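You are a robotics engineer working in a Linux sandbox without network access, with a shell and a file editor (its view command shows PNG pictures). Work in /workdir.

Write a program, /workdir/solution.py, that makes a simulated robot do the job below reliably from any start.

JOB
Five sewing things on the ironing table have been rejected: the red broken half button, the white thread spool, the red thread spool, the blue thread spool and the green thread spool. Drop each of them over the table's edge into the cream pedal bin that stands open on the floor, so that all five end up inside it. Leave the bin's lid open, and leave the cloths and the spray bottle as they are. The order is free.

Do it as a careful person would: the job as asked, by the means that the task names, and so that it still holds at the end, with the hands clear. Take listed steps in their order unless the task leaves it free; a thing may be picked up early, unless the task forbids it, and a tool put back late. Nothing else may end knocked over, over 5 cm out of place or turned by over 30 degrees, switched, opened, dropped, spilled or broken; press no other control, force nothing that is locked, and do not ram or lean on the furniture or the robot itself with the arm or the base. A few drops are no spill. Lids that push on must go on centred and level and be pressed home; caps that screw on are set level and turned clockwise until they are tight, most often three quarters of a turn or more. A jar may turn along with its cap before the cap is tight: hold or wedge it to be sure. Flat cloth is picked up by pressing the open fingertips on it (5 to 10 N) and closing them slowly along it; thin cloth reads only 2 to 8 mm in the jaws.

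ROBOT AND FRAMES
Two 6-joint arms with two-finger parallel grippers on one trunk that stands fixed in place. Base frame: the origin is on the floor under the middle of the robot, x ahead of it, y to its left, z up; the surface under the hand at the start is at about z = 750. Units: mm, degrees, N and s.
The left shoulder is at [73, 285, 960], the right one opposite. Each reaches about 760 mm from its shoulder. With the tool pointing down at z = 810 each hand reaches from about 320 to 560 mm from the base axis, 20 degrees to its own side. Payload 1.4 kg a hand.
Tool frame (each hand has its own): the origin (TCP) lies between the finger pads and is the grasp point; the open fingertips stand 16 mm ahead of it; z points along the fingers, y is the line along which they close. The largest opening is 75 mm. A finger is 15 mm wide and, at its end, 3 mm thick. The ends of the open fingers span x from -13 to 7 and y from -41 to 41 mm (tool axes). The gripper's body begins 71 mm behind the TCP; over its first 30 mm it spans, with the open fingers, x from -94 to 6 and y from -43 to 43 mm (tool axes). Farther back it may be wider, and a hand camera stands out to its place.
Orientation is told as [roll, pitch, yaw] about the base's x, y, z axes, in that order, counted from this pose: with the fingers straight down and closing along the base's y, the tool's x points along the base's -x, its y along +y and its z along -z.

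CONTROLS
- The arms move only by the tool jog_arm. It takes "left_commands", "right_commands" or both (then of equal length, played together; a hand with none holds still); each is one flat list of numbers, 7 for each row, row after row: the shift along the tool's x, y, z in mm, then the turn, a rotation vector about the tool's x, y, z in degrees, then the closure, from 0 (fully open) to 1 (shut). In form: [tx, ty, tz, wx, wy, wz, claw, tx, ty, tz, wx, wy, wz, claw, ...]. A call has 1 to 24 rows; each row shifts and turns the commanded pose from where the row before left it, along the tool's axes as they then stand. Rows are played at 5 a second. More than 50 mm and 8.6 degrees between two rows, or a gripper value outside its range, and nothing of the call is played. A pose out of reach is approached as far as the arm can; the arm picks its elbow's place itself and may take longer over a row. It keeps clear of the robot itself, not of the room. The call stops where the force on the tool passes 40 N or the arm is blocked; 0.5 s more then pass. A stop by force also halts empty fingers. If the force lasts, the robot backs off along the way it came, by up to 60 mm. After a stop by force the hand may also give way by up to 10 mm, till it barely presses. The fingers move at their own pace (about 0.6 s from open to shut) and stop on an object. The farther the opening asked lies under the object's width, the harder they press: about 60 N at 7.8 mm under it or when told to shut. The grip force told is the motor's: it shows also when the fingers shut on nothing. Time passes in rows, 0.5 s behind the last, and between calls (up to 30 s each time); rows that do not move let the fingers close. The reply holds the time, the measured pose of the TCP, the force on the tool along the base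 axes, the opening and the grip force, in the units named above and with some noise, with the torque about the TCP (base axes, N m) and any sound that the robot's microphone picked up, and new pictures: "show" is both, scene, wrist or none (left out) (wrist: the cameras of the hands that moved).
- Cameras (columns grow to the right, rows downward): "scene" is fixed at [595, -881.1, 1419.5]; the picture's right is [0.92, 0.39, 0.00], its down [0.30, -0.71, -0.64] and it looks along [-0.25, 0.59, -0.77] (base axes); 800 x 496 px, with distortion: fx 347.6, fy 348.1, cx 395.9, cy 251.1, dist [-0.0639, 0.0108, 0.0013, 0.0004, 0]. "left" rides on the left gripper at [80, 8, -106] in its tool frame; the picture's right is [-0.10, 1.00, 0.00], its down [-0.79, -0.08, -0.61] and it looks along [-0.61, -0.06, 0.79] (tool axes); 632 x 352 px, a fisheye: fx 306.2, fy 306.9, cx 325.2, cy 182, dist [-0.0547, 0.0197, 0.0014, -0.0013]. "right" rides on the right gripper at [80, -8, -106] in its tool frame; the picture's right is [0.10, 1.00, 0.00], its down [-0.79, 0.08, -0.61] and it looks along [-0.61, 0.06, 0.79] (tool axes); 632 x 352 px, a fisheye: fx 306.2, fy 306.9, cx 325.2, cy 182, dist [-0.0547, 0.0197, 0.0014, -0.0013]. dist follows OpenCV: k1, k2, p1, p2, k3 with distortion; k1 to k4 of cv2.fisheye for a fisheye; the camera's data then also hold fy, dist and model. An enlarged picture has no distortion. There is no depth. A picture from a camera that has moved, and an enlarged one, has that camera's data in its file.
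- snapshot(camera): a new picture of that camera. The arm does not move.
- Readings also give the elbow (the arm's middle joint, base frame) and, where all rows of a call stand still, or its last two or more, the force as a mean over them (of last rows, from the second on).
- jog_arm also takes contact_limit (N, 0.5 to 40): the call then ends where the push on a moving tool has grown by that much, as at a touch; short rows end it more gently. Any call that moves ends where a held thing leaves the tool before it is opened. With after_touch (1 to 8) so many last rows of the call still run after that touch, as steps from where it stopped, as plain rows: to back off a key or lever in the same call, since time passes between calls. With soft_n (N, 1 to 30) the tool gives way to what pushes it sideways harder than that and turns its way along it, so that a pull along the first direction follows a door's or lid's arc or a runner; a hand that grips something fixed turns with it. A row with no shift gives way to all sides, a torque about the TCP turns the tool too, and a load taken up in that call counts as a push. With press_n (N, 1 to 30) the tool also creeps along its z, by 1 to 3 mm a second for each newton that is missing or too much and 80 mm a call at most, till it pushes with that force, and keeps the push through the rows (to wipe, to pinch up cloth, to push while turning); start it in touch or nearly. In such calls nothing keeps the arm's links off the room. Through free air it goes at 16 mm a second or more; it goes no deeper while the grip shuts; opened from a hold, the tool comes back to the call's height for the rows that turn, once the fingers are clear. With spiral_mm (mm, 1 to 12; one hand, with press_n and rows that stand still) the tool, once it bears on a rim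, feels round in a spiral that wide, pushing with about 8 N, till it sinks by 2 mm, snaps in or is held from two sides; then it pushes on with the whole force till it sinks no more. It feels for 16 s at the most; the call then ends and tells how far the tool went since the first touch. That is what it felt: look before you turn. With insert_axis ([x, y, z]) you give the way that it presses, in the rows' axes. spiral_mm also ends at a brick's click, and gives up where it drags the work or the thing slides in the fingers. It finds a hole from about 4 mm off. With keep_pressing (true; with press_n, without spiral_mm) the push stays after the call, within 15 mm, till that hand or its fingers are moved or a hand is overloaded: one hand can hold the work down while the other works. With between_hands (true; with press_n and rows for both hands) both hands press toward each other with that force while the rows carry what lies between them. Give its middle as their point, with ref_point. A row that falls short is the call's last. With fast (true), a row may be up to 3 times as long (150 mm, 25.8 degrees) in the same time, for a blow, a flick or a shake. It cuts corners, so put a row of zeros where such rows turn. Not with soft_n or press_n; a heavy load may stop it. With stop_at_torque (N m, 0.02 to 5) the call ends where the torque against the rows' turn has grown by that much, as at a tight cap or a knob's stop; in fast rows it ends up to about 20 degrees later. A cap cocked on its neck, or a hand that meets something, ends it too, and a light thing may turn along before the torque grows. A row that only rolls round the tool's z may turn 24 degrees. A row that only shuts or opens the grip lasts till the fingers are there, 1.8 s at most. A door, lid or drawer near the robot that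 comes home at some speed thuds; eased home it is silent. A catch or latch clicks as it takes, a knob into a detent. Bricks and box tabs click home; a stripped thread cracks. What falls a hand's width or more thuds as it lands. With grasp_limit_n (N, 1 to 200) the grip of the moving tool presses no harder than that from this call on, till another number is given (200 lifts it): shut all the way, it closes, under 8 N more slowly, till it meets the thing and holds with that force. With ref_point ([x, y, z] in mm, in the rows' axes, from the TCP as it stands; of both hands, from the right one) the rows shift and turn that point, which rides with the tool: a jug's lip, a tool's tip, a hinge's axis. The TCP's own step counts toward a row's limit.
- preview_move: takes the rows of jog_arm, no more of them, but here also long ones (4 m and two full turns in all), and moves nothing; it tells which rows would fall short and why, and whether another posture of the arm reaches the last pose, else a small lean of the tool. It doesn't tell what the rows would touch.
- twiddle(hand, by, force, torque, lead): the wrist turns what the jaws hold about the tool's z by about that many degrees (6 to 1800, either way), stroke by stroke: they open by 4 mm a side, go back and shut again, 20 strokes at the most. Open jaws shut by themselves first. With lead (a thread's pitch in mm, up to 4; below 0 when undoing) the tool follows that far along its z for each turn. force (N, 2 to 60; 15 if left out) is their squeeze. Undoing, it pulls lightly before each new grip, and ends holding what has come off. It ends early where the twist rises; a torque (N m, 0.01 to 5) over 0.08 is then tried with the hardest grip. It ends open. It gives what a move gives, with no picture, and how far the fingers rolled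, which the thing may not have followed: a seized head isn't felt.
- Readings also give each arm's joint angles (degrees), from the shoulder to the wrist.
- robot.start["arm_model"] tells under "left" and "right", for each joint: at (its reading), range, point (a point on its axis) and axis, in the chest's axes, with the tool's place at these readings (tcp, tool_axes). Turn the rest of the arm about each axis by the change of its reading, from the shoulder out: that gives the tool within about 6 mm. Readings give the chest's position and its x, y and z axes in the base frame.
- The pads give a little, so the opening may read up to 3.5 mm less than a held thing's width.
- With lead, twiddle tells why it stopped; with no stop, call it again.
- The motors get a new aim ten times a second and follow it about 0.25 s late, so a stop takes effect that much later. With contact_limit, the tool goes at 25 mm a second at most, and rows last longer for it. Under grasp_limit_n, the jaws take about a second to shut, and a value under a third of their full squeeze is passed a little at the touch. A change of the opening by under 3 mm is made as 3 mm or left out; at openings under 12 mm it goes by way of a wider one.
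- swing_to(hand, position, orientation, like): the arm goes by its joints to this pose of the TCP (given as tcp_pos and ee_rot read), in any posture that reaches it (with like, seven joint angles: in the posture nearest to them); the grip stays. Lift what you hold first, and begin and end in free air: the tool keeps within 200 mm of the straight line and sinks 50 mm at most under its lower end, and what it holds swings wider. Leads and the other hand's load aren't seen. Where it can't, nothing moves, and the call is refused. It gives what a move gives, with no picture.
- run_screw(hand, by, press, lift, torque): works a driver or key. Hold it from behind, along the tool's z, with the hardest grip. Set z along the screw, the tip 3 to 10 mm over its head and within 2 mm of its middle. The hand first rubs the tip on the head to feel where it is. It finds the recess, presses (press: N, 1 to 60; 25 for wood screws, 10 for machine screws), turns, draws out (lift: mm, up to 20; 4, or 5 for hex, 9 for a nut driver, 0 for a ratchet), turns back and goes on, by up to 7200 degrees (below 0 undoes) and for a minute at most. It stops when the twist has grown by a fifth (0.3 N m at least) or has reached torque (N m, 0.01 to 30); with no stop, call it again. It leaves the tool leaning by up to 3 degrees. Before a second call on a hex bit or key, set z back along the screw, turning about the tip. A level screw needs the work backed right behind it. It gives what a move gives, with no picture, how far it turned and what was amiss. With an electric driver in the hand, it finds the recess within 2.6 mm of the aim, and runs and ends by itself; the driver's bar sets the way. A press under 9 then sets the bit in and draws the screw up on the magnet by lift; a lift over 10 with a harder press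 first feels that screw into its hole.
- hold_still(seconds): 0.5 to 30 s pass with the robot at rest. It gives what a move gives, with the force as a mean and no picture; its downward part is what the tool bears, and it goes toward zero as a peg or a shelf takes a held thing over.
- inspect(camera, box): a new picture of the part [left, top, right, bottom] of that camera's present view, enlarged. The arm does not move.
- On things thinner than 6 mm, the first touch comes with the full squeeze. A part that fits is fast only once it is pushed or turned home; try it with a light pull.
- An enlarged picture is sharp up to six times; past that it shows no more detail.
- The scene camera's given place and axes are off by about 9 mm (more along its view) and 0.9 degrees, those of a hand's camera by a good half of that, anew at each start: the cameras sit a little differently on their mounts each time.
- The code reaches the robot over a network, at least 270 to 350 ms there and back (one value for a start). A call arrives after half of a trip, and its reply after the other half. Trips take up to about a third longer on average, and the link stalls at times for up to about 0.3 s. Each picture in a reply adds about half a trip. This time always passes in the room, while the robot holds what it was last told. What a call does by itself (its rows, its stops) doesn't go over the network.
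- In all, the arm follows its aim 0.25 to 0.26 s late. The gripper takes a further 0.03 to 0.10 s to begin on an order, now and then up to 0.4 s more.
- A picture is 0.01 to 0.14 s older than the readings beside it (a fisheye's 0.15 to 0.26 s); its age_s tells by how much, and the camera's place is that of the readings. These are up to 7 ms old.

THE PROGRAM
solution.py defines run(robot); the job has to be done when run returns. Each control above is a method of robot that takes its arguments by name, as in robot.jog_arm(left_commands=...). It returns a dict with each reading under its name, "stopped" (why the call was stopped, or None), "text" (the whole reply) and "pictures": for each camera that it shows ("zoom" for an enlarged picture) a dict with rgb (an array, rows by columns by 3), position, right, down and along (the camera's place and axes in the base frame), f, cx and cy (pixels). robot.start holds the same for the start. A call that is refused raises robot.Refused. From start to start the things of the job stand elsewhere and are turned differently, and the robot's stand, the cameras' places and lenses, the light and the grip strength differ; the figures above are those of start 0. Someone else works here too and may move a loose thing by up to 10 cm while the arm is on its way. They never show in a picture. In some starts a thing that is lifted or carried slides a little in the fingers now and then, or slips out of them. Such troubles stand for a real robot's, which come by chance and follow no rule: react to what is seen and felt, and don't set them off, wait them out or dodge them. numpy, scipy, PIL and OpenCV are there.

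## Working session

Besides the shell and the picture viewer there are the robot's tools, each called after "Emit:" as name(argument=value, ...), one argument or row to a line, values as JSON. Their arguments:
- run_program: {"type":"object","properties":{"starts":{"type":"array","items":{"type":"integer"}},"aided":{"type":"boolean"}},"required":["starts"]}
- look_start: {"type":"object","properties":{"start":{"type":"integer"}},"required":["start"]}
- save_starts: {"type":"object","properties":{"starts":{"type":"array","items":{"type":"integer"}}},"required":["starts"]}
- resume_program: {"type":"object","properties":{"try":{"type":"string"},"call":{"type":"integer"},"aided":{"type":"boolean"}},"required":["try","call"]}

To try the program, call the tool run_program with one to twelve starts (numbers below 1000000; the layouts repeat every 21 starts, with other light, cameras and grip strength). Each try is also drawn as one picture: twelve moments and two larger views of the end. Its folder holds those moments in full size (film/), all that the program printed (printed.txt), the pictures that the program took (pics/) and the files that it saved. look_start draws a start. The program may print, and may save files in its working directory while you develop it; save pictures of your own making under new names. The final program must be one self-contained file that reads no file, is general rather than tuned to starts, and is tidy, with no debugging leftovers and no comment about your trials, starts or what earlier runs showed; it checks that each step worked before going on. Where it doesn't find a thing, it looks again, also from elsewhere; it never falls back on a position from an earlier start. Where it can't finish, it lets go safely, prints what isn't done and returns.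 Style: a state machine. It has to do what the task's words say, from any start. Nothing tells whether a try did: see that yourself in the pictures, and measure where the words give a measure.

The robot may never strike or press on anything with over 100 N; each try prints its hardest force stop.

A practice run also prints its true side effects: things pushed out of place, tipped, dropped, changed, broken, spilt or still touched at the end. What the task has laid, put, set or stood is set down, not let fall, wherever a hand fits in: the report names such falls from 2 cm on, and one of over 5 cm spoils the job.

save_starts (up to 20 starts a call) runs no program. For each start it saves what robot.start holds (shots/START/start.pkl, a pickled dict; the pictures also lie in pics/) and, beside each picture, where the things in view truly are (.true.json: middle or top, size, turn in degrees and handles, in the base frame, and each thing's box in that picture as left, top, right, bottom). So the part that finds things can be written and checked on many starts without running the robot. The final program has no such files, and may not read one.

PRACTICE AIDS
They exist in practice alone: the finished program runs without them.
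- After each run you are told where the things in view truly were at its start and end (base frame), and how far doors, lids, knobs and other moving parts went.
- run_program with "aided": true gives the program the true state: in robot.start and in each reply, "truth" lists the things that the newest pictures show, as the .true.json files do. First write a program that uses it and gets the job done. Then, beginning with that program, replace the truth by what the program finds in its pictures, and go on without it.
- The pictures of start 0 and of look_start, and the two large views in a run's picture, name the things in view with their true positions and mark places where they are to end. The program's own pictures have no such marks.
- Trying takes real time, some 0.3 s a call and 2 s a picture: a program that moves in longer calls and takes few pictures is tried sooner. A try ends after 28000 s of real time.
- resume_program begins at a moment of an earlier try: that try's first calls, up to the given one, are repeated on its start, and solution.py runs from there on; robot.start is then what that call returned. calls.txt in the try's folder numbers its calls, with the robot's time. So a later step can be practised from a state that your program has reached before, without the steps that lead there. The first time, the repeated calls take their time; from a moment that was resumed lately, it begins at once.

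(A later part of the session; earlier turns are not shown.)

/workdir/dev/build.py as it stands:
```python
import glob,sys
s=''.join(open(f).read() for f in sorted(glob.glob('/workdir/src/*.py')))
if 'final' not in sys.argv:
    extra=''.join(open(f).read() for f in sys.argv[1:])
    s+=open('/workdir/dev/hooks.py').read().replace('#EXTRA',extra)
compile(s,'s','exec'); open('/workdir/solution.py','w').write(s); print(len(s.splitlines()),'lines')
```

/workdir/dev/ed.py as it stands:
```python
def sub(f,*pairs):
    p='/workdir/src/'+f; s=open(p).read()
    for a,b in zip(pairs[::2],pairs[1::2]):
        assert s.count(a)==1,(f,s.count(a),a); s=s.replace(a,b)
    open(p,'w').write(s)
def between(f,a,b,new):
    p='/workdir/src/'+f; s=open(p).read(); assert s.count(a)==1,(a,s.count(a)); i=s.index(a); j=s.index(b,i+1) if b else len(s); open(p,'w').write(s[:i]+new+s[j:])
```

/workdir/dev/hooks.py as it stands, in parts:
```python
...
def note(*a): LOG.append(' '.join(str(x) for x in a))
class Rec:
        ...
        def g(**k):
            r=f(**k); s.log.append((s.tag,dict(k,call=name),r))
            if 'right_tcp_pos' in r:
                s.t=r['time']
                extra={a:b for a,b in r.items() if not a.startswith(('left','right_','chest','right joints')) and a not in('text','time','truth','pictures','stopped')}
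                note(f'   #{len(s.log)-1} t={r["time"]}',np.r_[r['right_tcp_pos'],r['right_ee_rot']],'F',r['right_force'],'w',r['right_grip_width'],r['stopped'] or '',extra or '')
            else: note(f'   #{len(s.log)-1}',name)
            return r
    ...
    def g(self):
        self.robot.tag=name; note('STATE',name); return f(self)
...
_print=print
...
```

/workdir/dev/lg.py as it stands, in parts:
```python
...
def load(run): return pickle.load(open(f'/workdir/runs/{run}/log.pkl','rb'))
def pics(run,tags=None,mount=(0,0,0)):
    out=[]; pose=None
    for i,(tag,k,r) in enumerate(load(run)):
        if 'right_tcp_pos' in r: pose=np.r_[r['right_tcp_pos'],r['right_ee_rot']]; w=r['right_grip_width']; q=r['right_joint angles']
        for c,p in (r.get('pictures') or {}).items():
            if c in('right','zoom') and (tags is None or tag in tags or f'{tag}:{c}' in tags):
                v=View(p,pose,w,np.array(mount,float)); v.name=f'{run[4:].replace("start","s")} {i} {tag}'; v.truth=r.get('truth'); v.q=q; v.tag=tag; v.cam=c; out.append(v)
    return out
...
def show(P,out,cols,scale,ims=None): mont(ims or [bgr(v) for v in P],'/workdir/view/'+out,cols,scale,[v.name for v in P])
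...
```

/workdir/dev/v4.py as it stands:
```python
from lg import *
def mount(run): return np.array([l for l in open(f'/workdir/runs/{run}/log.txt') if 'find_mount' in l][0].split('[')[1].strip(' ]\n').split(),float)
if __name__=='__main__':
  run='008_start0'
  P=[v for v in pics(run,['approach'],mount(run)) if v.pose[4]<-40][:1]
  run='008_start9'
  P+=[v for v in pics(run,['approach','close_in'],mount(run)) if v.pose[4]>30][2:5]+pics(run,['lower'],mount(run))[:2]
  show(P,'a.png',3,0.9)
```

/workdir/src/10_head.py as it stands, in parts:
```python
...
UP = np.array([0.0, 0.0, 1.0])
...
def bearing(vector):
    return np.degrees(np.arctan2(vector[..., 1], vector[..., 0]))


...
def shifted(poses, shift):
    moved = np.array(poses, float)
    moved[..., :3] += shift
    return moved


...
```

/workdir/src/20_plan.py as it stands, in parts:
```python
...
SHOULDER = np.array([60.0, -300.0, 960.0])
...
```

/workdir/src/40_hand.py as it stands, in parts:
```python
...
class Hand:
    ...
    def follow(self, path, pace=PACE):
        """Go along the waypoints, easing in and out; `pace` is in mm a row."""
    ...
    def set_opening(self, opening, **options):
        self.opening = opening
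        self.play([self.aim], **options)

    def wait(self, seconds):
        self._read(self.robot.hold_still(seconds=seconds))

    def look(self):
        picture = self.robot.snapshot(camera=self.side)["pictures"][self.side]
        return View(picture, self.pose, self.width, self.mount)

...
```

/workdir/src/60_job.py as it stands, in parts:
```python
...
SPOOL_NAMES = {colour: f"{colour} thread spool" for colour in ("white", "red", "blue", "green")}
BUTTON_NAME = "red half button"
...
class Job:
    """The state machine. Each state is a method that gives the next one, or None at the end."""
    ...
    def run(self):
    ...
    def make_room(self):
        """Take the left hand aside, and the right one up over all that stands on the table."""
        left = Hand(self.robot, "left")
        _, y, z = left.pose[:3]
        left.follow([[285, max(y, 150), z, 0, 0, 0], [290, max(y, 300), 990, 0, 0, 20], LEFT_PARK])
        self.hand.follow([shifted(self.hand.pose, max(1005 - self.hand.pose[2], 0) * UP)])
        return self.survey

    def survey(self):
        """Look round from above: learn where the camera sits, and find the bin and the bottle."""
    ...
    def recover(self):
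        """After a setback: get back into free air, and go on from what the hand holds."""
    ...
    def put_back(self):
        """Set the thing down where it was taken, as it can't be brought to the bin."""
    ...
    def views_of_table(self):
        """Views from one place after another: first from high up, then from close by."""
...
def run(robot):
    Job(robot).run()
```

Emit:
run_program(
  starts=[0,7,14,19],
  aided=true,
)

```text
start 0: the program ran to its end; ended at 255 s after 122 calls; force stops 0; side effects: none; picture: runs/009_start0/film.png
truly, at the start (base frame, mm): thread spool middle [414.0, -182.0, 771.0], turned 175.0 degrees; pedal bin middle [293.0, -581.0, 172.0], turned 116.0 degrees; thread spool middle [518.0, 2.0, 771.0], turned -89.0 degrees; thread spool middle [430.0, -14.0, 771.0], turned -165.0 degrees; thread spool middle [291.0, -81.0, 771.0], turned 99.0 degrees; broken half button middle [440.0, -132.0, 752.0], turned -34.0 degrees; water spray bottle trigger middle [411.0, -432.0, 930.0], turned to -0.0 degrees (shut 0.0, open 20.0); water spray bottle middle [389.0, -410.0, 862.0], turned 135.0 degrees; yellow duster middle [470.0, -328.0, 753.0], its own corners [[473.0, -227.0, 753.0], [374.0, -322.0, 754.0], [465.0, -425.0, 753.0], [565.0, -330.0, 755.0]], 100% lying open; blue tray cloth middle [560.0, -438.0, 752.0], its own corners [[579.0, -324.0, 751.0], [571.0, -332.0, 752.0], [578.0, -333.0, 753.0], [583.0, -337.0, 753.0]], 26% lying open; handkerchief middle [672.0, -213.0, 751.0], its own corners [[676.0, -33.0, 751.0], [502.0, -194.0, 752.0], [664.0, -375.0, 752.0], [838.0, -214.0, 751.0]], 100% lying open
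truly, at the end (base frame, mm): thread spool middle [318.0, -660.0, 38.0], turned 126.0 degrees; pedal bin middle [293.0, -581.0, 172.0], turned 116.0 degrees; thread spool middle [240.0, -522.0, 38.0], turned -152.0 degrees; thread spool middle [252.0, -569.0, 38.0], turned 55.0 degrees; thread spool middle [369.0, -628.0, 38.0], turned -157.0 degrees; broken half button middle [440.0, -132.0, 752.0], turned -34.0 degrees; yellow duster middle [470.0, -328.0, 753.0], its own corners [[473.0, -227.0, 753.0], [374.0, -322.0, 754.0], [465.0, -425.0, 753.0], [565.0, -330.0, 755.0]], 100% lying open; handkerchief middle [672.0, -213.0, 751.0], its own corners [[676.0, -33.0, 751.0], [502.0, -194.0, 752.0], [664.0, -375.0, 752.0], [838.0, -214.0, 751.0]], 100% lying open; water spray bottle middle [389.0, -410.0, 862.0], turned 135.0 degrees; water spray bottle trigger middle [411.0, -432.0, 930.0], turned to -0.0 degrees (shut 0.0, open 20.0); blue tray cloth middle [560.0, -438.0, 752.0], its own corners [[579.0, -324.0, 751.0], [571.0, -332.0, 752.0], [578.0, -333.0, 753.0], [583.0, -337.0, 753.0]], 26% lying open
truly, parts that move: water spray bottle trigger turns from 0 (shut) to 20 (open) degrees: -0 at the start, -0 to -0 on the way, -0 at the end; pedal bin lid turns from 0 (shut) to 94 (open) degrees: 94 at the start, 94 to 94 on the way, 94 at the end; pedal turns from 0 (shut) to 6 (open) degrees: -0 at the start, -0 to -0 on the way, -0 at the end
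Traceback (most recent call last):
  File "solution.py", line 1292, in run
    try: job.run()
         ~~~~~~~^^
  File "solution.py", line 920, in run
    state = state()
  File "solution.py", line 1270, in g
    self.robot.tag=name; note('STATE',name); return f(self)
                                                    ~^^^^^^
  File "solution.py", line 1023, in straddle_button
    hand.come_down_by((self.grasp - hand.pose)[:3] + 12 * UP)
    ~~~~~~~~~~~~~~~~~^^^^^^^^^^^^^^^^^^^^^^^^^^^^^^^^^^^^^^^^
  File "solution.py", line 711, in come_down_by
    self.follow([rise, shifted(above, -12 * heading(bearing(aim - SHOULDER))), above, aim], pace=6)
                                                            ~~~~^~~~~~~~~~
ValueError: operands could not be broadcast together with shapes (6,) (3,) 

t 253.0 calls 123

start 7: the program ran to its end; ended at 289 s after 135 calls; force stops 0; side effects: none; picture: runs/009_start7/film.png
truly, at the start (base frame, mm): thread spool middle [317.0, -337.0, 771.0], turned 63.0 degrees; pedal bin middle [277.0, -669.0, 172.0], turned 58.0 degrees; thread spool middle [341.0, -262.0, 771.0], turned 74.0 degrees; thread spool middle [305.0, -156.0, 771.0], turned -75.0 degrees; thread spool middle [327.0, -391.0, 771.0], turned -133.0 degrees; broken half button middle [329.0, -94.0, 752.0], turned 45.0 degrees; water spray bottle trigger middle [411.0, -503.0, 930.0], turned to -0.0 degrees (shut 0.0, open 20.0); water spray bottle middle [389.0, -481.0, 862.0], turned 135.0 degrees; yellow duster middle [470.0, -399.0, 753.0], its own corners [[473.0, -298.0, 753.0], [374.0, -393.0, 754.0], [465.0, -496.0, 753.0], [565.0, -401.0, 755.0]], 100% lying open; blue tray cloth middle [560.0, -509.0, 752.0], its own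 corners [[579.0, -394.0, 751.0], [571.0, -403.0, 752.0], [578.0, -403.0, 753.0], [583.0, -407.0, 753.0]], 26% lying open
truly, at the end (base frame, mm): thread spool middle [348.0, -715.0, 38.0], turned -28.0 degrees; pedal bin middle [277.0, -669.0, 172.0], turned 58.0 degrees; thread spool middle [286.0, -732.0, 38.0], turned 6.0 degrees; thread spool middle [361.0, -678.0, 45.0], turned 140.0 degrees; thread spool middle [331.0, -594.0, 38.0], turned 134.0 degrees; broken half button middle [390.0, -87.0, 752.0], turned 47.0 degrees; yellow duster middle [470.0, -399.0, 753.0], its own corners [[473.0, -298.0, 753.0], [374.0, -393.0, 754.0], [465.0, -496.0, 753.0], [565.0, -401.0, 755.0]], 100% lying open; handkerchief middle [672.0, -284.0, 751.0], its own corners [[676.0, -103.0, 751.0], [502.0, -265.0, 752.0], [664.0, -446.0, 752.0], [838.0, -285.0, 751.0]], 100% lying open; water spray bottle middle [389.0, -481.0, 862.0], turned 135.0 degrees; water spray bottle trigger middle [411.0, -503.0, 930.0], turned to -0.0 degrees (shut 0.0, open 20.0)
truly, parts that move: water spray bottle trigger turns from 0 (shut) to 20 (open) degrees: -0 at the start, -0 to -0 on the way, -0 at the end; pedal bin lid turns from 0 (shut) to 94 (open) degrees: 94 at the start, 94 to 94 on the way, 94 at the end; pedal turns from 0 (shut) to 6 (open) degrees: -0 at the start, -0 to -0 on the way, -0 at the end
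approach: the thing is not where it was seen
Traceback (most recent call last):
  File "solution.py", line 1292, in run
    try: job.run()
         ~~~~~~~^^
  File "solution.py", line 920, in run
    state = state()
  File "solution.py", line 1270, in g
    self.robot.tag=name; note('STATE',name); return f(self)
                                                    ~^^^^^^
  File "solution.py", line 1023, in straddle_button
    hand.come_down_by((self.grasp - hand.pose)[:3] + 12 * UP)
    ~~~~~~~~~~~~~~~~~^^^^^^^^^^^^^^^^^^^^^^^^^^^^^^^^^^^^^^^^
  File "solution.py", line 711, in come_down_by
    self.follow([rise, shifted(above, -12 * heading(bearing(aim - SHOULDER))), above, aim], pace=6)
                                                            ~~~~^~~~~~~~~~
ValueError: operands could not be broadcast together with shapes (6,) (3,) 

t 287.7 calls 136

start 14: the program ran to its end; ended at 260 s after 118 calls; force stops 0; side effects: none; picture: runs/009_start14/film.png
truly, at the start (base frame, mm): thread spool middle [339.0, -389.0, 771.0], turned 145.0 degrees; pedal bin middle [312.0, -588.0, 172.0], turned 31.0 degrees; thread spool middle [448.0, -149.0, 771.0], turned -128.0 degrees; thread spool middle [331.0, -274.0, 771.0], turned -142.0 degrees; thread spool middle [241.0, -274.0, 771.0], turned 168.0 degrees; broken half button middle [361.0, -224.0, 752.0], turned -68.0 degrees; water spray bottle trigger middle [411.0, -502.0, 930.0], turned to -0.0 degrees (shut 0.0, open 20.0); water spray bottle middle [389.0, -481.0, 862.0], turned 135.0 degrees; yellow duster middle [470.0, -399.0, 753.0], its own corners [[474.0, -298.0, 753.0], [374.0, -393.0, 754.0], [465.0, -496.0, 753.0], [565.0, -400.0, 755.0]], 100% lying open; blue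 tray cloth middle [560.0, -509.0, 752.0], its own corners [[579.0, -394.0, 751.0], [571.0, -403.0, 752.0], [578.0, -403.0, 753.0], [583.0, -407.0, 753.0]], 26% lying open
truly, at the end (base frame, mm): thread spool middle [398.0, -630.0, 38.0], turned -24.0 degrees; pedal bin middle [312.0, -588.0, 172.0], turned 31.0 degrees; thread spool middle [229.0, -620.0, 38.0], turned -46.0 degrees; thread spool middle [276.0, -588.0, 38.0], turned -92.0 degrees; thread spool middle [388.0, -554.0, 38.0], turned 130.0 degrees; broken half button middle [361.0, -224.0, 752.0], turned -68.0 degrees; yellow duster middle [470.0, -399.0, 753.0], its own corners [[474.0, -298.0, 753.0], [374.0, -393.0, 754.0], [465.0, -496.0, 753.0], [565.0, -400.0, 755.0]], 100% lying open; water spray bottle middle [389.0, -481.0, 862.0], turned 135.0 degrees; water spray bottle trigger middle [411.0, -502.0, 930.0], turned to -0.0 degrees (shut 0.0, open 20.0); handkerchief middle [672.0, -284.0, 751.0], its own corners [[676.0, -103.0, 751.0], [502.0, -265.0, 752.0], [664.0, -446.0, 752.0], [838.0, -284.0, 751.0]], 100% lying open; blue tray cloth middle [560.0, -509.0, 752.0], its own corners [[579.0, -394.0, 751.0], [571.0, -403.0, 752.0], [578.0, -403.0, 753.0], [583.0, -407.0, 753.0]], 26% lying open
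truly, parts that move: water spray bottle trigger turns from 0 (shut) to 20 (open) degrees: -0 at the start, -0 to -0 on the way, -0 at the end; pedal bin lid turns from 0 (shut) to 94 (open) degrees: 94 at the start, 94 to 94 on the way, 94 at the end; pedal turns from 0 (shut) to 6 (open) degrees: -0 at the start, -0 to -0 on the way, -0 at the end
Traceback (most recent call last):
  File "solution.py", line 1292, in run
    try: job.run()
         ~~~~~~~^^
  File "solution.py", line 920, in run
    state = state()
  File "solution.py", line 1270, in g
    self.robot.tag=name; note('STATE',name); return f(self)
                                                    ~^^^^^^
  File "solution.py", line 1023, in straddle_button
    hand.come_down_by((self.grasp - hand.pose)[:3] + 12 * UP)
    ~~~~~~~~~~~~~~~~~^^^^^^^^^^^^^^^^^^^^^^^^^^^^^^^^^^^^^^^^
  File "solution.py", line 711, in come_down_by
    self.follow([rise, shifted(above, -12 * heading(bearing(aim - SHOULDER))), above, aim], pace=6)
                                                            ~~~~^~~~~~~~~~
ValueError: operands could not be broadcast together with shapes (6,) (3,) 

t 258.1 calls 119

start 19: the program ran to its end; ended at 327 s after 158 calls; force stops 0; side effects: none; picture: runs/009_start19/film.png
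truly, at the start (base frame, mm): thread spool middle [465.0, 18.0, 771.0], turned -124.0 degrees; pedal bin middle [583.0, -255.0, 172.0], turned -103.0 degrees; thread spool middle [386.0, 163.0, 771.0], turned 162.0 degrees; thread spool middle [285.0, 150.0, 771.0], turned 115.0 degrees; thread spool middle [383.0, 6.0, 771.0], turned -130.0 degrees; broken half button middle [378.0, 190.0, 752.0], turned 168.0 degrees; water spray bottle middle [565.0, -115.0, 862.0], turned 180.0 degrees; water spray bottle trigger middle [596.0, -115.0, 930.0], turned to -0.0 degrees (shut 0.0, open 20.0); yellow duster middle [564.0, 0.0, 753.0], its own corners [[496.0, 74.0, 753.0], [492.0, -63.0, 754.0], [629.0, -72.0, 753.0], [633.0, 66.0, 755.0]], 100% lying open; handkerchief middle [626.0, 224.0, 751.0], its own corners [[501.0, 355.0, 751.0], [492.0, 117.0, 752.0], [735.0, 104.0, 752.0], [744.0, 342.0, 751.0]], 100% lying open; blue tray cloth middle [706.0, -14.0, 752.0], its own corners [[638.0, 81.0, 751.0], [639.0, 68.0, 752.0], [644.0, 73.0, 753.0], [651.0, 74.0, 753.0]], 26% lying open
truly, at the end (base frame, mm): thread spool middle [500.0, -236.0, 38.0], turned 0.0 degrees; pedal bin middle [583.0, -255.0, 172.0], turned -103.0 degrees; thread spool middle [574.0, -232.0, 38.0], turned 97.0 degrees; thread spool middle [677.0, -241.0, 45.0], turned 21.0 degrees; thread spool middle [501.0, -293.0, 38.0], turned 88.0 degrees; broken half button middle [378.0, 190.0, 752.0], turned 168.0 degrees; yellow duster middle [564.0, 0.0, 753.0], its own corners [[496.0, 74.0, 753.0], [492.0, -63.0, 754.0], [629.0, -72.0, 753.0], [633.0, 66.0, 755.0]], 100% lying open; handkerchief middle [626.0, 224.0, 751.0], its own corners [[501.0, 355.0, 751.0], [492.0, 117.0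, 752.0], [735.0, 104.0, 752.0], [744.0, 342.0, 751.0]], 100% lying open; water spray bottle middle [565.0, -115.0, 862.0], turned 180.0 degrees; water spray bottle trigger middle [596.0, -115.0, 930.0], turned to -0.0 degrees (shut 0.0, open 20.0); blue tray cloth middle [706.0, -14.0, 752.0], its own corners [[638.0, 81.0, 751.0], [639.0, 68.0, 752.0], [644.0, 73.0, 753.0], [651.0, 74.0, 753.0]], 26% lying open
truly, parts that move: water spray bottle trigger turns from 0 (shut) to 20 (open) degrees: -0 at the start, -0 to -0 on the way, -0 at the end; pedal bin lid turns from 0 (shut) to 94 (open) degrees: 94 at the start, 94 to 94 on the way, 94 at the end; pedal turns from 0 (shut) to 6 (open) degrees: -0 at the start, -0 to -0 on the way, -0 at the end
Traceback (most recent call last):
  File "solution.py", line 1292, in run
    try: job.run()
         ~~~~~~~^^
  File "solution.py", line 920, in run
    state = state()
  File "solution.py", line 1270, in g
    self.robot.tag=name; note('STATE',name); return f(self)
                                                    ~^^^^^^
  File "solution.py", line 1023, in straddle_button
    hand.come_down_by((self.grasp - hand.pose)[:3] + 12 * UP)
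    ~~~~~~~~~~~~~~~~~^^^^^^^^^^^^^^^^^^^^^^^^^^^^^^^^^^^^^^^^
  File "solution.py", line 711, in come_down_by
    self.follow([rise, shifted(above, -12 * heading(bearing(aim - SHOULDER))), above, aim], pace=6)
                                                            ~~~~^~~~~~~~~~
ValueError: operands could not be broadcast together with shapes (6,) (3,) 

t 325.0 calls 159
```

```bash
cd /workdir/dev; python - <<'E'
from ed import *
sub('40_hand.py',"bearing(aim - SHOULDER)","bearing(aim[:3] - SHOULDER)")
E
cat > ex_button.py <<'E'
def _experiment(self):
    global WIDE_DISLIKE
    self.make_room(); self.survey(); res=[]
    def attempt(last):
        state=self.search
        try:
            while state.__name__ not in(last,'finish'): state=state()
            return state.__name__
        except Setback as e:
            note('SETBACK',e); self.bin.view_pose=0; self.recover(); return str(e)[:28]
    self.to_do=[BUTTON_NAME]
    for k in range(6):
        WIDE_DISLIKE=3 if k%2==0 else -3; self.tries=[]; n=len(self.robot.log)
        r=attempt('carry'); res.append(f'{"NW"[k%2]} {r} w{self.hand.width} {len(self.robot.log)-n}')
        if self.holding:
            self.grasp[5]+=25; self.put_back()
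    _print(res)
    self.to_do=list(SPOOL_NAMES.values())
    for k in range(2):
        self.tries=[]; r=attempt('carry')
        if self.holding:
            self.robot.tag='tip'; g=shifted(self.grasp,6*UP); g[3]+=35 if k else 0; g[4]+=0 if k else 38*(1 if g[4]<-5 else -1)
            self.hand.follow([shifted(g,50*UP),g]); self.hand.set_opening(70); self.hand.wait(1); self.holding=False; self.hand.follow([shifted(g,70*UP)])
            self.robot.tag='lying'; self.hand.look()
    self.robot.tag='lying'; self.hand.opening=75
    for k,v in enumerate(self.views_of_table()):
        if k>=12: break
Job.run=_experiment
E
python build.py ex_button.py
```

```text
1324 lines
```

Emit:
run_program(
  starts=[2,7,19,10],
  aided=true,
)

```text
start 2: the program ran to its end; ended at 356 s after 207 calls; force stops 0; side effects: none; picture: runs/010_start2/film.png
truly, at the start (base frame, mm): thread spool middle [325.0, -269.0, 771.0], turned 156.0 degrees; pedal bin middle [281.0, -623.0, 172.0], turned -98.0 degrees; thread spool middle [390.0, -308.0, 771.0], turned 68.0 degrees; thread spool middle [399.0, -61.0, 771.0], turned 56.0 degrees; thread spool middle [267.0, -330.0, 771.0], turned 100.0 degrees; broken half button middle [395.0, -165.0, 752.0], turned -47.0 degrees; water spray bottle trigger middle [446.0, -467.0, 930.0], turned to -0.0 degrees (shut 0.0, open 20.0); water spray bottle middle [424.0, -445.0, 862.0], turned 135.0 degrees; yellow duster middle [505.0, -363.0, 753.0], its own corners [[509.0, -263.0, 753.0], [409.0, -358.0, 754.0], [500.0, -460.0, 753.0], [600.0, -365.0, 755.0]], 100% lying open; blue tray cloth middle [596.0, -474.0, 752.0], its own corners [[615.0, -359.0, 751.0], [606.0, -368.0, 752.0], [613.0, -368.0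, 753.0], [619.0, -372.0, 753.0]], 26% lying open
truly, at the end (base frame, mm): thread spool middle [300.0, -231.0, 764.0], turned -71.0 degrees; pedal bin middle [281.0, -623.0, 172.0], turned -98.0 degrees; thread spool middle [390.0, -308.0, 771.0], turned 68.0 degrees; thread spool middle [384.0, -67.0, 764.0], turned 123.0 degrees; thread spool middle [267.0, -330.0, 771.0], turned 100.0 degrees; broken half button middle [461.0, -124.0, 752.0], turned 93.0 degrees; yellow duster middle [505.0, -363.0, 753.0], its own corners [[509.0, -263.0, 753.0], [409.0, -358.0, 754.0], [500.0, -460.0, 753.0], [600.0, -365.0, 755.0]], 100% lying open; handkerchief middle [707.0, -248.0, 751.0], its own corners [[711.0, -68.0, 751.0], [537.0, -229.0, 752.0], [699.0, -411.0, 752.0], [874.0, -249.0, 751.0]], 100% lying open; water spray bottle middle [424.0, -445.0, 862.0], turned 135.0 degrees; water spray bottle trigger middle [446.0, -467.0, 930.0], turned to -0.0 degrees (shut 0.0, open 20.0)
truly, parts that move: water spray bottle trigger turns from 0 (shut) to 20 (open) degrees: -0 at the start, -0 to -0 on the way, -0 at the end
['N the red half button is not b w36.0 14', 'W carry w20.8 18', 'N carry w13.6 27', 'W carry w20.8 18', 'N carry w13.6 18', 'W carry w20.8 21']
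t 355.5 calls 208

start 7: the program ran to its end; ended at 431 s after 253 calls; force stops 0; side effects: none; picture: runs/010_start7/film.png
truly, at the start (base frame, mm): thread spool middle [317.0, -337.0, 771.0], turned 63.0 degrees; pedal bin middle [277.0, -669.0, 172.0], turned 58.0 degrees; thread spool middle [341.0, -262.0, 771.0], turned 74.0 degrees; thread spool middle [305.0, -156.0, 771.0], turned -75.0 degrees; thread spool middle [327.0, -391.0, 771.0], turned -133.0 degrees; broken half button middle [329.0, -94.0, 752.0], turned 45.0 degrees; water spray bottle trigger middle [411.0, -503.0, 930.0], turned to -0.0 degrees (shut 0.0, open 20.0); water spray bottle middle [389.0, -481.0, 862.0], turned 135.0 degrees; yellow duster middle [470.0, -399.0, 753.0], its own corners [[473.0, -298.0, 753.0], [374.0, -393.0, 754.0], [465.0, -496.0, 753.0], [565.0, -401.0, 755.0]], 100% lying open; blue tray cloth middle [560.0, -509.0, 752.0], its own corners [[579.0, -394.0, 751.0], [571.0, -403.0, 752.0], [578.0, -403.0, 753.0], [583.0, -407.0, 753.0]], 26% lying open
truly, at the end (base frame, mm): thread spool middle [317.0, -337.0, 771.0], turned 63.0 degrees; pedal bin middle [277.0, -669.0, 172.0], turned 58.0 degrees; thread spool middle [343.0, -246.0, 771.0], turned 77.0 degrees; thread spool middle [293.0, -162.0, 764.0], turned -60.0 degrees; thread spool middle [327.0, -391.0, 771.0], turned -133.0 degrees; broken half button middle [333.0, -98.0, 752.0], turned 140.0 degrees; handkerchief middle [672.0, -284.0, 751.0], its own corners [[676.0, -103.0, 751.0], [502.0, -265.0, 752.0], [664.0, -446.0, 752.0], [838.0, -285.0, 751.0]], 100% lying open; yellow duster middle [470.0, -399.0, 753.0], its own corners [[473.0, -298.0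, 753.0], [374.0, -393.0, 754.0], [465.0, -496.0, 753.0], [565.0, -401.0, 755.0]], 100% lying open
truly, parts that move: water spray bottle trigger turns from 0 (shut) to 20 (open) degrees: -0 at the start, -0 to -0 on the way, -0 at the end
['N the red half button has slip w36.0 30', 'W carry w20.8 28', 'N the fingers missed the red h w36.3 33', 'W carry w20.8 28', 'N carry w13.5 27', 'W carry w21.1 21']
t 430.6 calls 254

start 19: the program ran to its end; ended at 150 s after 89 calls; force stops 0; side effects: broken button is still touched; picture: runs/010_start19/film.png
truly, at the start (base frame, mm): thread spool middle [465.0, 18.0, 771.0], turned -124.0 degrees; pedal bin middle [583.0, -255.0, 172.0], turned -103.0 degrees; thread spool middle [386.0, 163.0, 771.0], turned 162.0 degrees; thread spool middle [285.0, 150.0, 771.0], turned 115.0 degrees; thread spool middle [383.0, 6.0, 771.0], turned -130.0 degrees; broken half button middle [378.0, 190.0, 752.0], turned 168.0 degrees; water spray bottle middle [565.0, -115.0, 862.0], turned 180.0 degrees; water spray bottle trigger middle [596.0, -115.0, 930.0], turned to -0.0 degrees (shut 0.0, open 20.0); yellow duster middle [564.0, 0.0, 753.0], its own corners [[496.0, 74.0, 753.0], [492.0, -63.0, 754.0], [629.0, -72.0, 753.0], [633.0, 66.0, 755.0]], 100% lying open; handkerchief middle [626.0, 224.0, 751.0], its own corners [[501.0, 355.0, 751.0], [492.0, 117.0, 752.0], [735.0, 104.0, 752.0], [744.0, 342.0, 751.0]], 100% lying open; blue tray cloth middle [706.0, -14.0, 752.0], its own corners [[638.0, 81.0, 751.0], [639.0, 68.0, 752.0], [644.0, 73.0, 753.0], [651.0, 74.0, 753.0]], 26% lying open
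truly, at the end (base frame, mm): thread spool middle [465.0, 18.0, 771.0], turned -124.0 degrees; pedal bin middle [583.0, -255.0, 172.0], turned -103.0 degrees; thread spool middle [450.0, 98.0, 771.0], turned 164.0 degrees; thread spool middle [285.0, 150.0, 771.0], turned 115.0 degrees; thread spool middle [383.0, 6.0, 771.0], turned -130.0 degrees; broken half button middle [382.0, 172.0, 793.0], turned -164.0 degrees; handkerchief middle [626.0, 224.0, 751.0], its own corners [[501.0, 355.0, 751.0], [492.0, 117.0, 752.0], [735.0, 104.0, 752.0], [744.0, 342.0, 751.0]], 100% lying open; yellow duster middle [564.0, 0.0, 753.0], its own corners [[496.0, 74.0, 753.0], [492.0, -63.0, 754.0], [629.0, -72.0, 753.0], [633.0, 66.0, 755.0]], 100% lying open; water spray bottle middle [565.0, -115.0, 862.0], turned 180.0 degrees; blue tray cloth middle [706.0, -14.0, 752.0], its own corners [[638.0, 81.0, 751.0], [639.0, 68.0, 752.0], [644.0, 73.0, 753.0], [651.0, 74.0, 753.0]], 26% lying open; water spray bottle trigger middle [596.0, -115.0, 930.0], turned to -0.0 degrees (shut 0.0, open 20.0)
truly, parts that move: water spray bottle trigger turns from 0 (shut) to 20 (open) degrees: -0 at the start, -0 to -0 on the way, -0 at the end
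Traceback (most recent call last):
  File "solution.py", line 1320, in run
    try: job.run()
         ~~~~~~~^^
  File "solution.py", line 1304, in _experiment
    self.grasp[5]+=25; self.put_back()
                       ~~~~~~~~~~~~~^^
  File "solution.py", line 1270, in g
    self.robot.tag=name; note('STATE',name); return f(self)
                                                    ~^^^^^^
  File "solution.py", line 1113, in put_back
    self.hand.follow([low, self.grasp], Hand.SLOW_PACE)
    ~~~~~~~~~~~~~~~~^^^^^^^^^^^^^^^^^^^^^^^^^^^^^^^^^^^
  File "solution.py", line 697, in follow
    raise Setback(f"a move ended early: {trouble}")
<run_path>.Setback: a move ended early: right hand out of reach, approached as far as the arm can

t 150.0 calls 90

start 10: the program ran to its end; ended at 364 s after 231 calls; force stops 0; side effects: thread is still touched; broken button was dropped, not set down; picture: runs/010_start10/film.png
truly, at the start (base frame, mm): thread spool middle [283.0, -255.0, 771.0], turned 115.0 degrees; pedal bin middle [278.0, -585.0, 172.0], turned -55.0 degrees; thread spool middle [479.0, -56.0, 771.0], turned 7.0 degrees; thread spool middle [292.0, -70.0, 771.0], turned -66.0 degrees; thread spool middle [263.0, -126.0, 771.0], turned -101.0 degrees; broken half button middle [361.0, -57.0, 752.0], turned 58.0 degrees; water spray bottle trigger middle [411.0, -432.0, 930.0], turned to -0.0 degrees (shut 0.0, open 20.0); water spray bottle middle [389.0, -410.0, 862.0], turned 135.0 degrees; yellow duster middle [470.0, -328.0, 753.0], its own corners [[474.0, -227.0, 753.0], [374.0, -322.0, 754.0], [465.0, -425.0, 753.0], [565.0, -330.0, 755.0]], 100% lying open; blue tray cloth middle [560.0, -438.0, 752.0], its own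 corners [[579.0, -324.0, 751.0], [571.0, -332.0, 752.0], [578.0, -333.0, 753.0], [583.0, -337.0, 753.0]], 26% lying open
truly, at the end (base frame, mm): thread spool middle [283.0, -255.0, 771.0], turned 115.0 degrees; pedal bin middle [278.0, -585.0, 172.0], turned -55.0 degrees; thread spool middle [481.0, -55.0, 813.0], turned 6.0 degrees; thread spool middle [292.0, -70.0, 771.0], turned -66.0 degrees; thread spool middle [263.0, -126.0, 771.0], turned -101.0 degrees; broken half button middle [204.0, 111.0, 48.0], turned -25.0 degrees; handkerchief middle [672.0, -213.0, 751.0], its own corners [[676.0, -32.0, 751.0], [502.0, -194.0, 752.0], [664.0, -375.0, 752.0], [838.0, -214.0, 751.0]], 100% lying open; yellow duster middle [470.0, -328.0, 753.0], its own corners [[474.0, -227.0, 753.0], [374.0, -322.0, 754.0], [465.0, -425.0, 753.0], [565.0, -330.0, 755.0]], 100% lying open; water spray bottle middle [389.0, -410.0, 862.0], turned 135.0 degrees; blue tray cloth middle [560.0, -438.0, 752.0], its own corners [[579.0, -324.0, 751.0], [571.0, -332.0, 752.0], [578.0, -333.0, 753.0], [583.0, -337.0, 753.0]], 26% lying open; water spray bottle trigger middle [411.0, -432.0, 930.0], turned to -0.0 degrees (shut 0.0, open 20.0)
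truly, parts that move: water spray bottle trigger turns from 0 (shut) to 20 (open) degrees: -0 at the start, -0 to -0 on the way, -0 at the end
['N carry w13.4 18', 'W carry w20.9 21', 'N carry w13.4 21', 'W carry w20.9 25', 'N the fingers missed the red h w36.1 22', 'W finish w75.0 80']
Traceback (most recent call last):
  File "solution.py", line 1320, in run
    try: job.run()
         ~~~~~~~^^
  File "solution.py", line 1311, in _experiment
    self.hand.follow([shifted(g,50*UP),g]); self.hand.set_opening(70); self.hand.wait(1); self.holding=False; self.hand.follow([shifted(g,70*UP)])
    ~~~~~~~~~~~~~~~~^^^^^^^^^^^^^^^^^^^^^^
  File "solution.py", line 697, in follow
    raise Setback(f"a move ended early: {trouble}")
<run_path>.Setback: a move ended early: right hand out of reach, approached as far as the arm can

t 363.3 calls 232
```

```bash
cd /workdir; for r in 010_start10 010_start7; do grep -B9 -A3 -E 'SETBACK the (fingers missed|red half button has)' runs/$r/log.txt | grep -v -e snapshot -e inspect | cut -c1-150; echo; done; grep -B7 -A1 'SETBACK the red' runs/010_start2/log.txt | cut -c1-150
cd dev; cat > v6.py <<'E'
from v4 import *
P=[]
for run in('010_start10','010_start7','010_start2'):
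    L=load(run); V=pics(run,['straddle_button:zoom'],mount(run))
    grips=[i for i,(t,k,r) in enumerate(L) if t=='grip' and 'grasp_limit_n' in k]
    for g in grips[:6]:
        v=[v for v in V if int(v.name.split()[1])<g][-1:]
        if v and int(v[0].name.split()[1])==g-1: v[0].name='%s %d w%.1f %.1f'%(run[9:],g,L[g][2]['right_grip_width'],L[g+1][2]['right_grip_width']); P+=v
show(P,'a.png',6,0.42)
E
python v6.py
```

```text
  > fit button_outline [384.  -42.2 752.8] -> [384.7 -42.9 752.2] t251 s0.73
   #129 t=224.3 [382.5 -47.9 770.5   0.2  -9.5 -18.5] F [-5.4, -4.2, 5.8] w 35.9  
  > fit button_outline [384.7 -42.9 752.2] -> [385.  -42.8 752.3] t251 s0.72
STATE grip
   #132 t=228.4 [390.  -41.  770.7   2.1 -10.5 -18.9] F [0.2, 0.5, 0.2] w 0.0 stopped in row 1 (right hand): the held thing left the tool; the command
   #133 t=229.7 [390.1 -41.  770.7   2.1 -10.5 -18.9] F [0.2, 0.3, 0.4] w 0.0  
SETBACK the fingers missed the red half button
STATE recover
   #134 t=230.9 [384.2 -55.6 771.6  -1.3  -9.9 -18.3] F [0.6, -1.5, 3.6] w 35.6  
   #135 t=233.3 [368.8 -40.8 817.7  -1.1  -9.5 -18.2] F [-1.9, -2.8, -2.0] w 36.1  

  > fit button_outline [330.5 -99.6 751. ] -> [331.4 -98.5 751.8] t136 s0.69
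   #35 t=54.6 [328.4 -95.3 765.   -0.1  -0.6  45.9] F [-1.7, -0.7, 6.9] w 36.0  
  > fit button_outline [331.4 -98.5 751.8] -> [331.5 -98.3 751.4] t136 s0.66
STATE grip
   #38 t=62.0 [330.  -96.9 765.2  -1.   -0.6  46.1] F [-1.5, -0.5, 6.3] w 23.4  
   #39 t=63.4 [330.  -96.9 765.2  -1.   -0.6  46.1] F [-2.2, -0.4, 6.7] w 23.1  
   #40 t=65.9 [325.8 -98.4 819.1  -0.1   0.8  46.1] F [-0.7, -0.4, -2.7] w 0.0  
SETBACK the red half button has slipped out
STATE recover
   #41 t=67.7 [325.9 -98.3 819.2  -0.1   0.7  46.1] F [-0.5, -0.7, -1.8] w 0.0  
   #42 t=69.1 [325.9 -98.1 820.3  -0.1   0.8  46.1] F [0.1, -1.3, -1.5] w 36.0  
--
  > fit button_outline [330.5 -98.3 751.6] -> [330.7 -97.2 750.8] t155 s0.67
   #101 t=163.6 [328.7 -95.1 764.8  -0.2  -0.3  65.5] F [-0.2, 0.1, 5.1] w 36.0  
  > fit button_outline [330.7 -97.2 750.8] -> [330.5 -97.5 751.1] t155 s0.69
STATE grip
   #104 t=171.0 [330.  -95.4 764.9  -0.8  -0.2  65.6] F [-1.1, 0.9, 5.2] w 25.4  
   #105 t=172.4 [329.9 -95.4 764.9  -0.8  -0.2  65.6] F [-1.3, 1.0, 5.5] w 25.4  
SETBACK the fingers missed the red half button
STATE recover
   #106 t=173.5 [325.9 -93.7 765.2   0.4  -0.3  65.6] F [-1.1, 1.5, 6.6] w 36.3  
   #107 t=175.8 [321.7 -97.9 814.9   0.8   0.8  65.7] F [-1.7, -1.0, -1.6] w 36.3  

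   #21 inspect
  > fit button_outline [ 394.5 -159.   753. ] -> [ 391.3 -161.6  754.5] t45 s0.74
STATE straddle_button
   #22 t=36.8 [ 394.3 -158.5  778.     0.5   -0.2  -44.7] F [-0.2, -0.8, 2.2] w 36.0  
   #23 snapshot
   #24 inspect
  > fit button_outline [ 391.3 -161.6  754.5] -> [ 402.1 -165.8  751.9] t92 s0.16
SETBACK the red half button is not between the fingers
STATE recover
```

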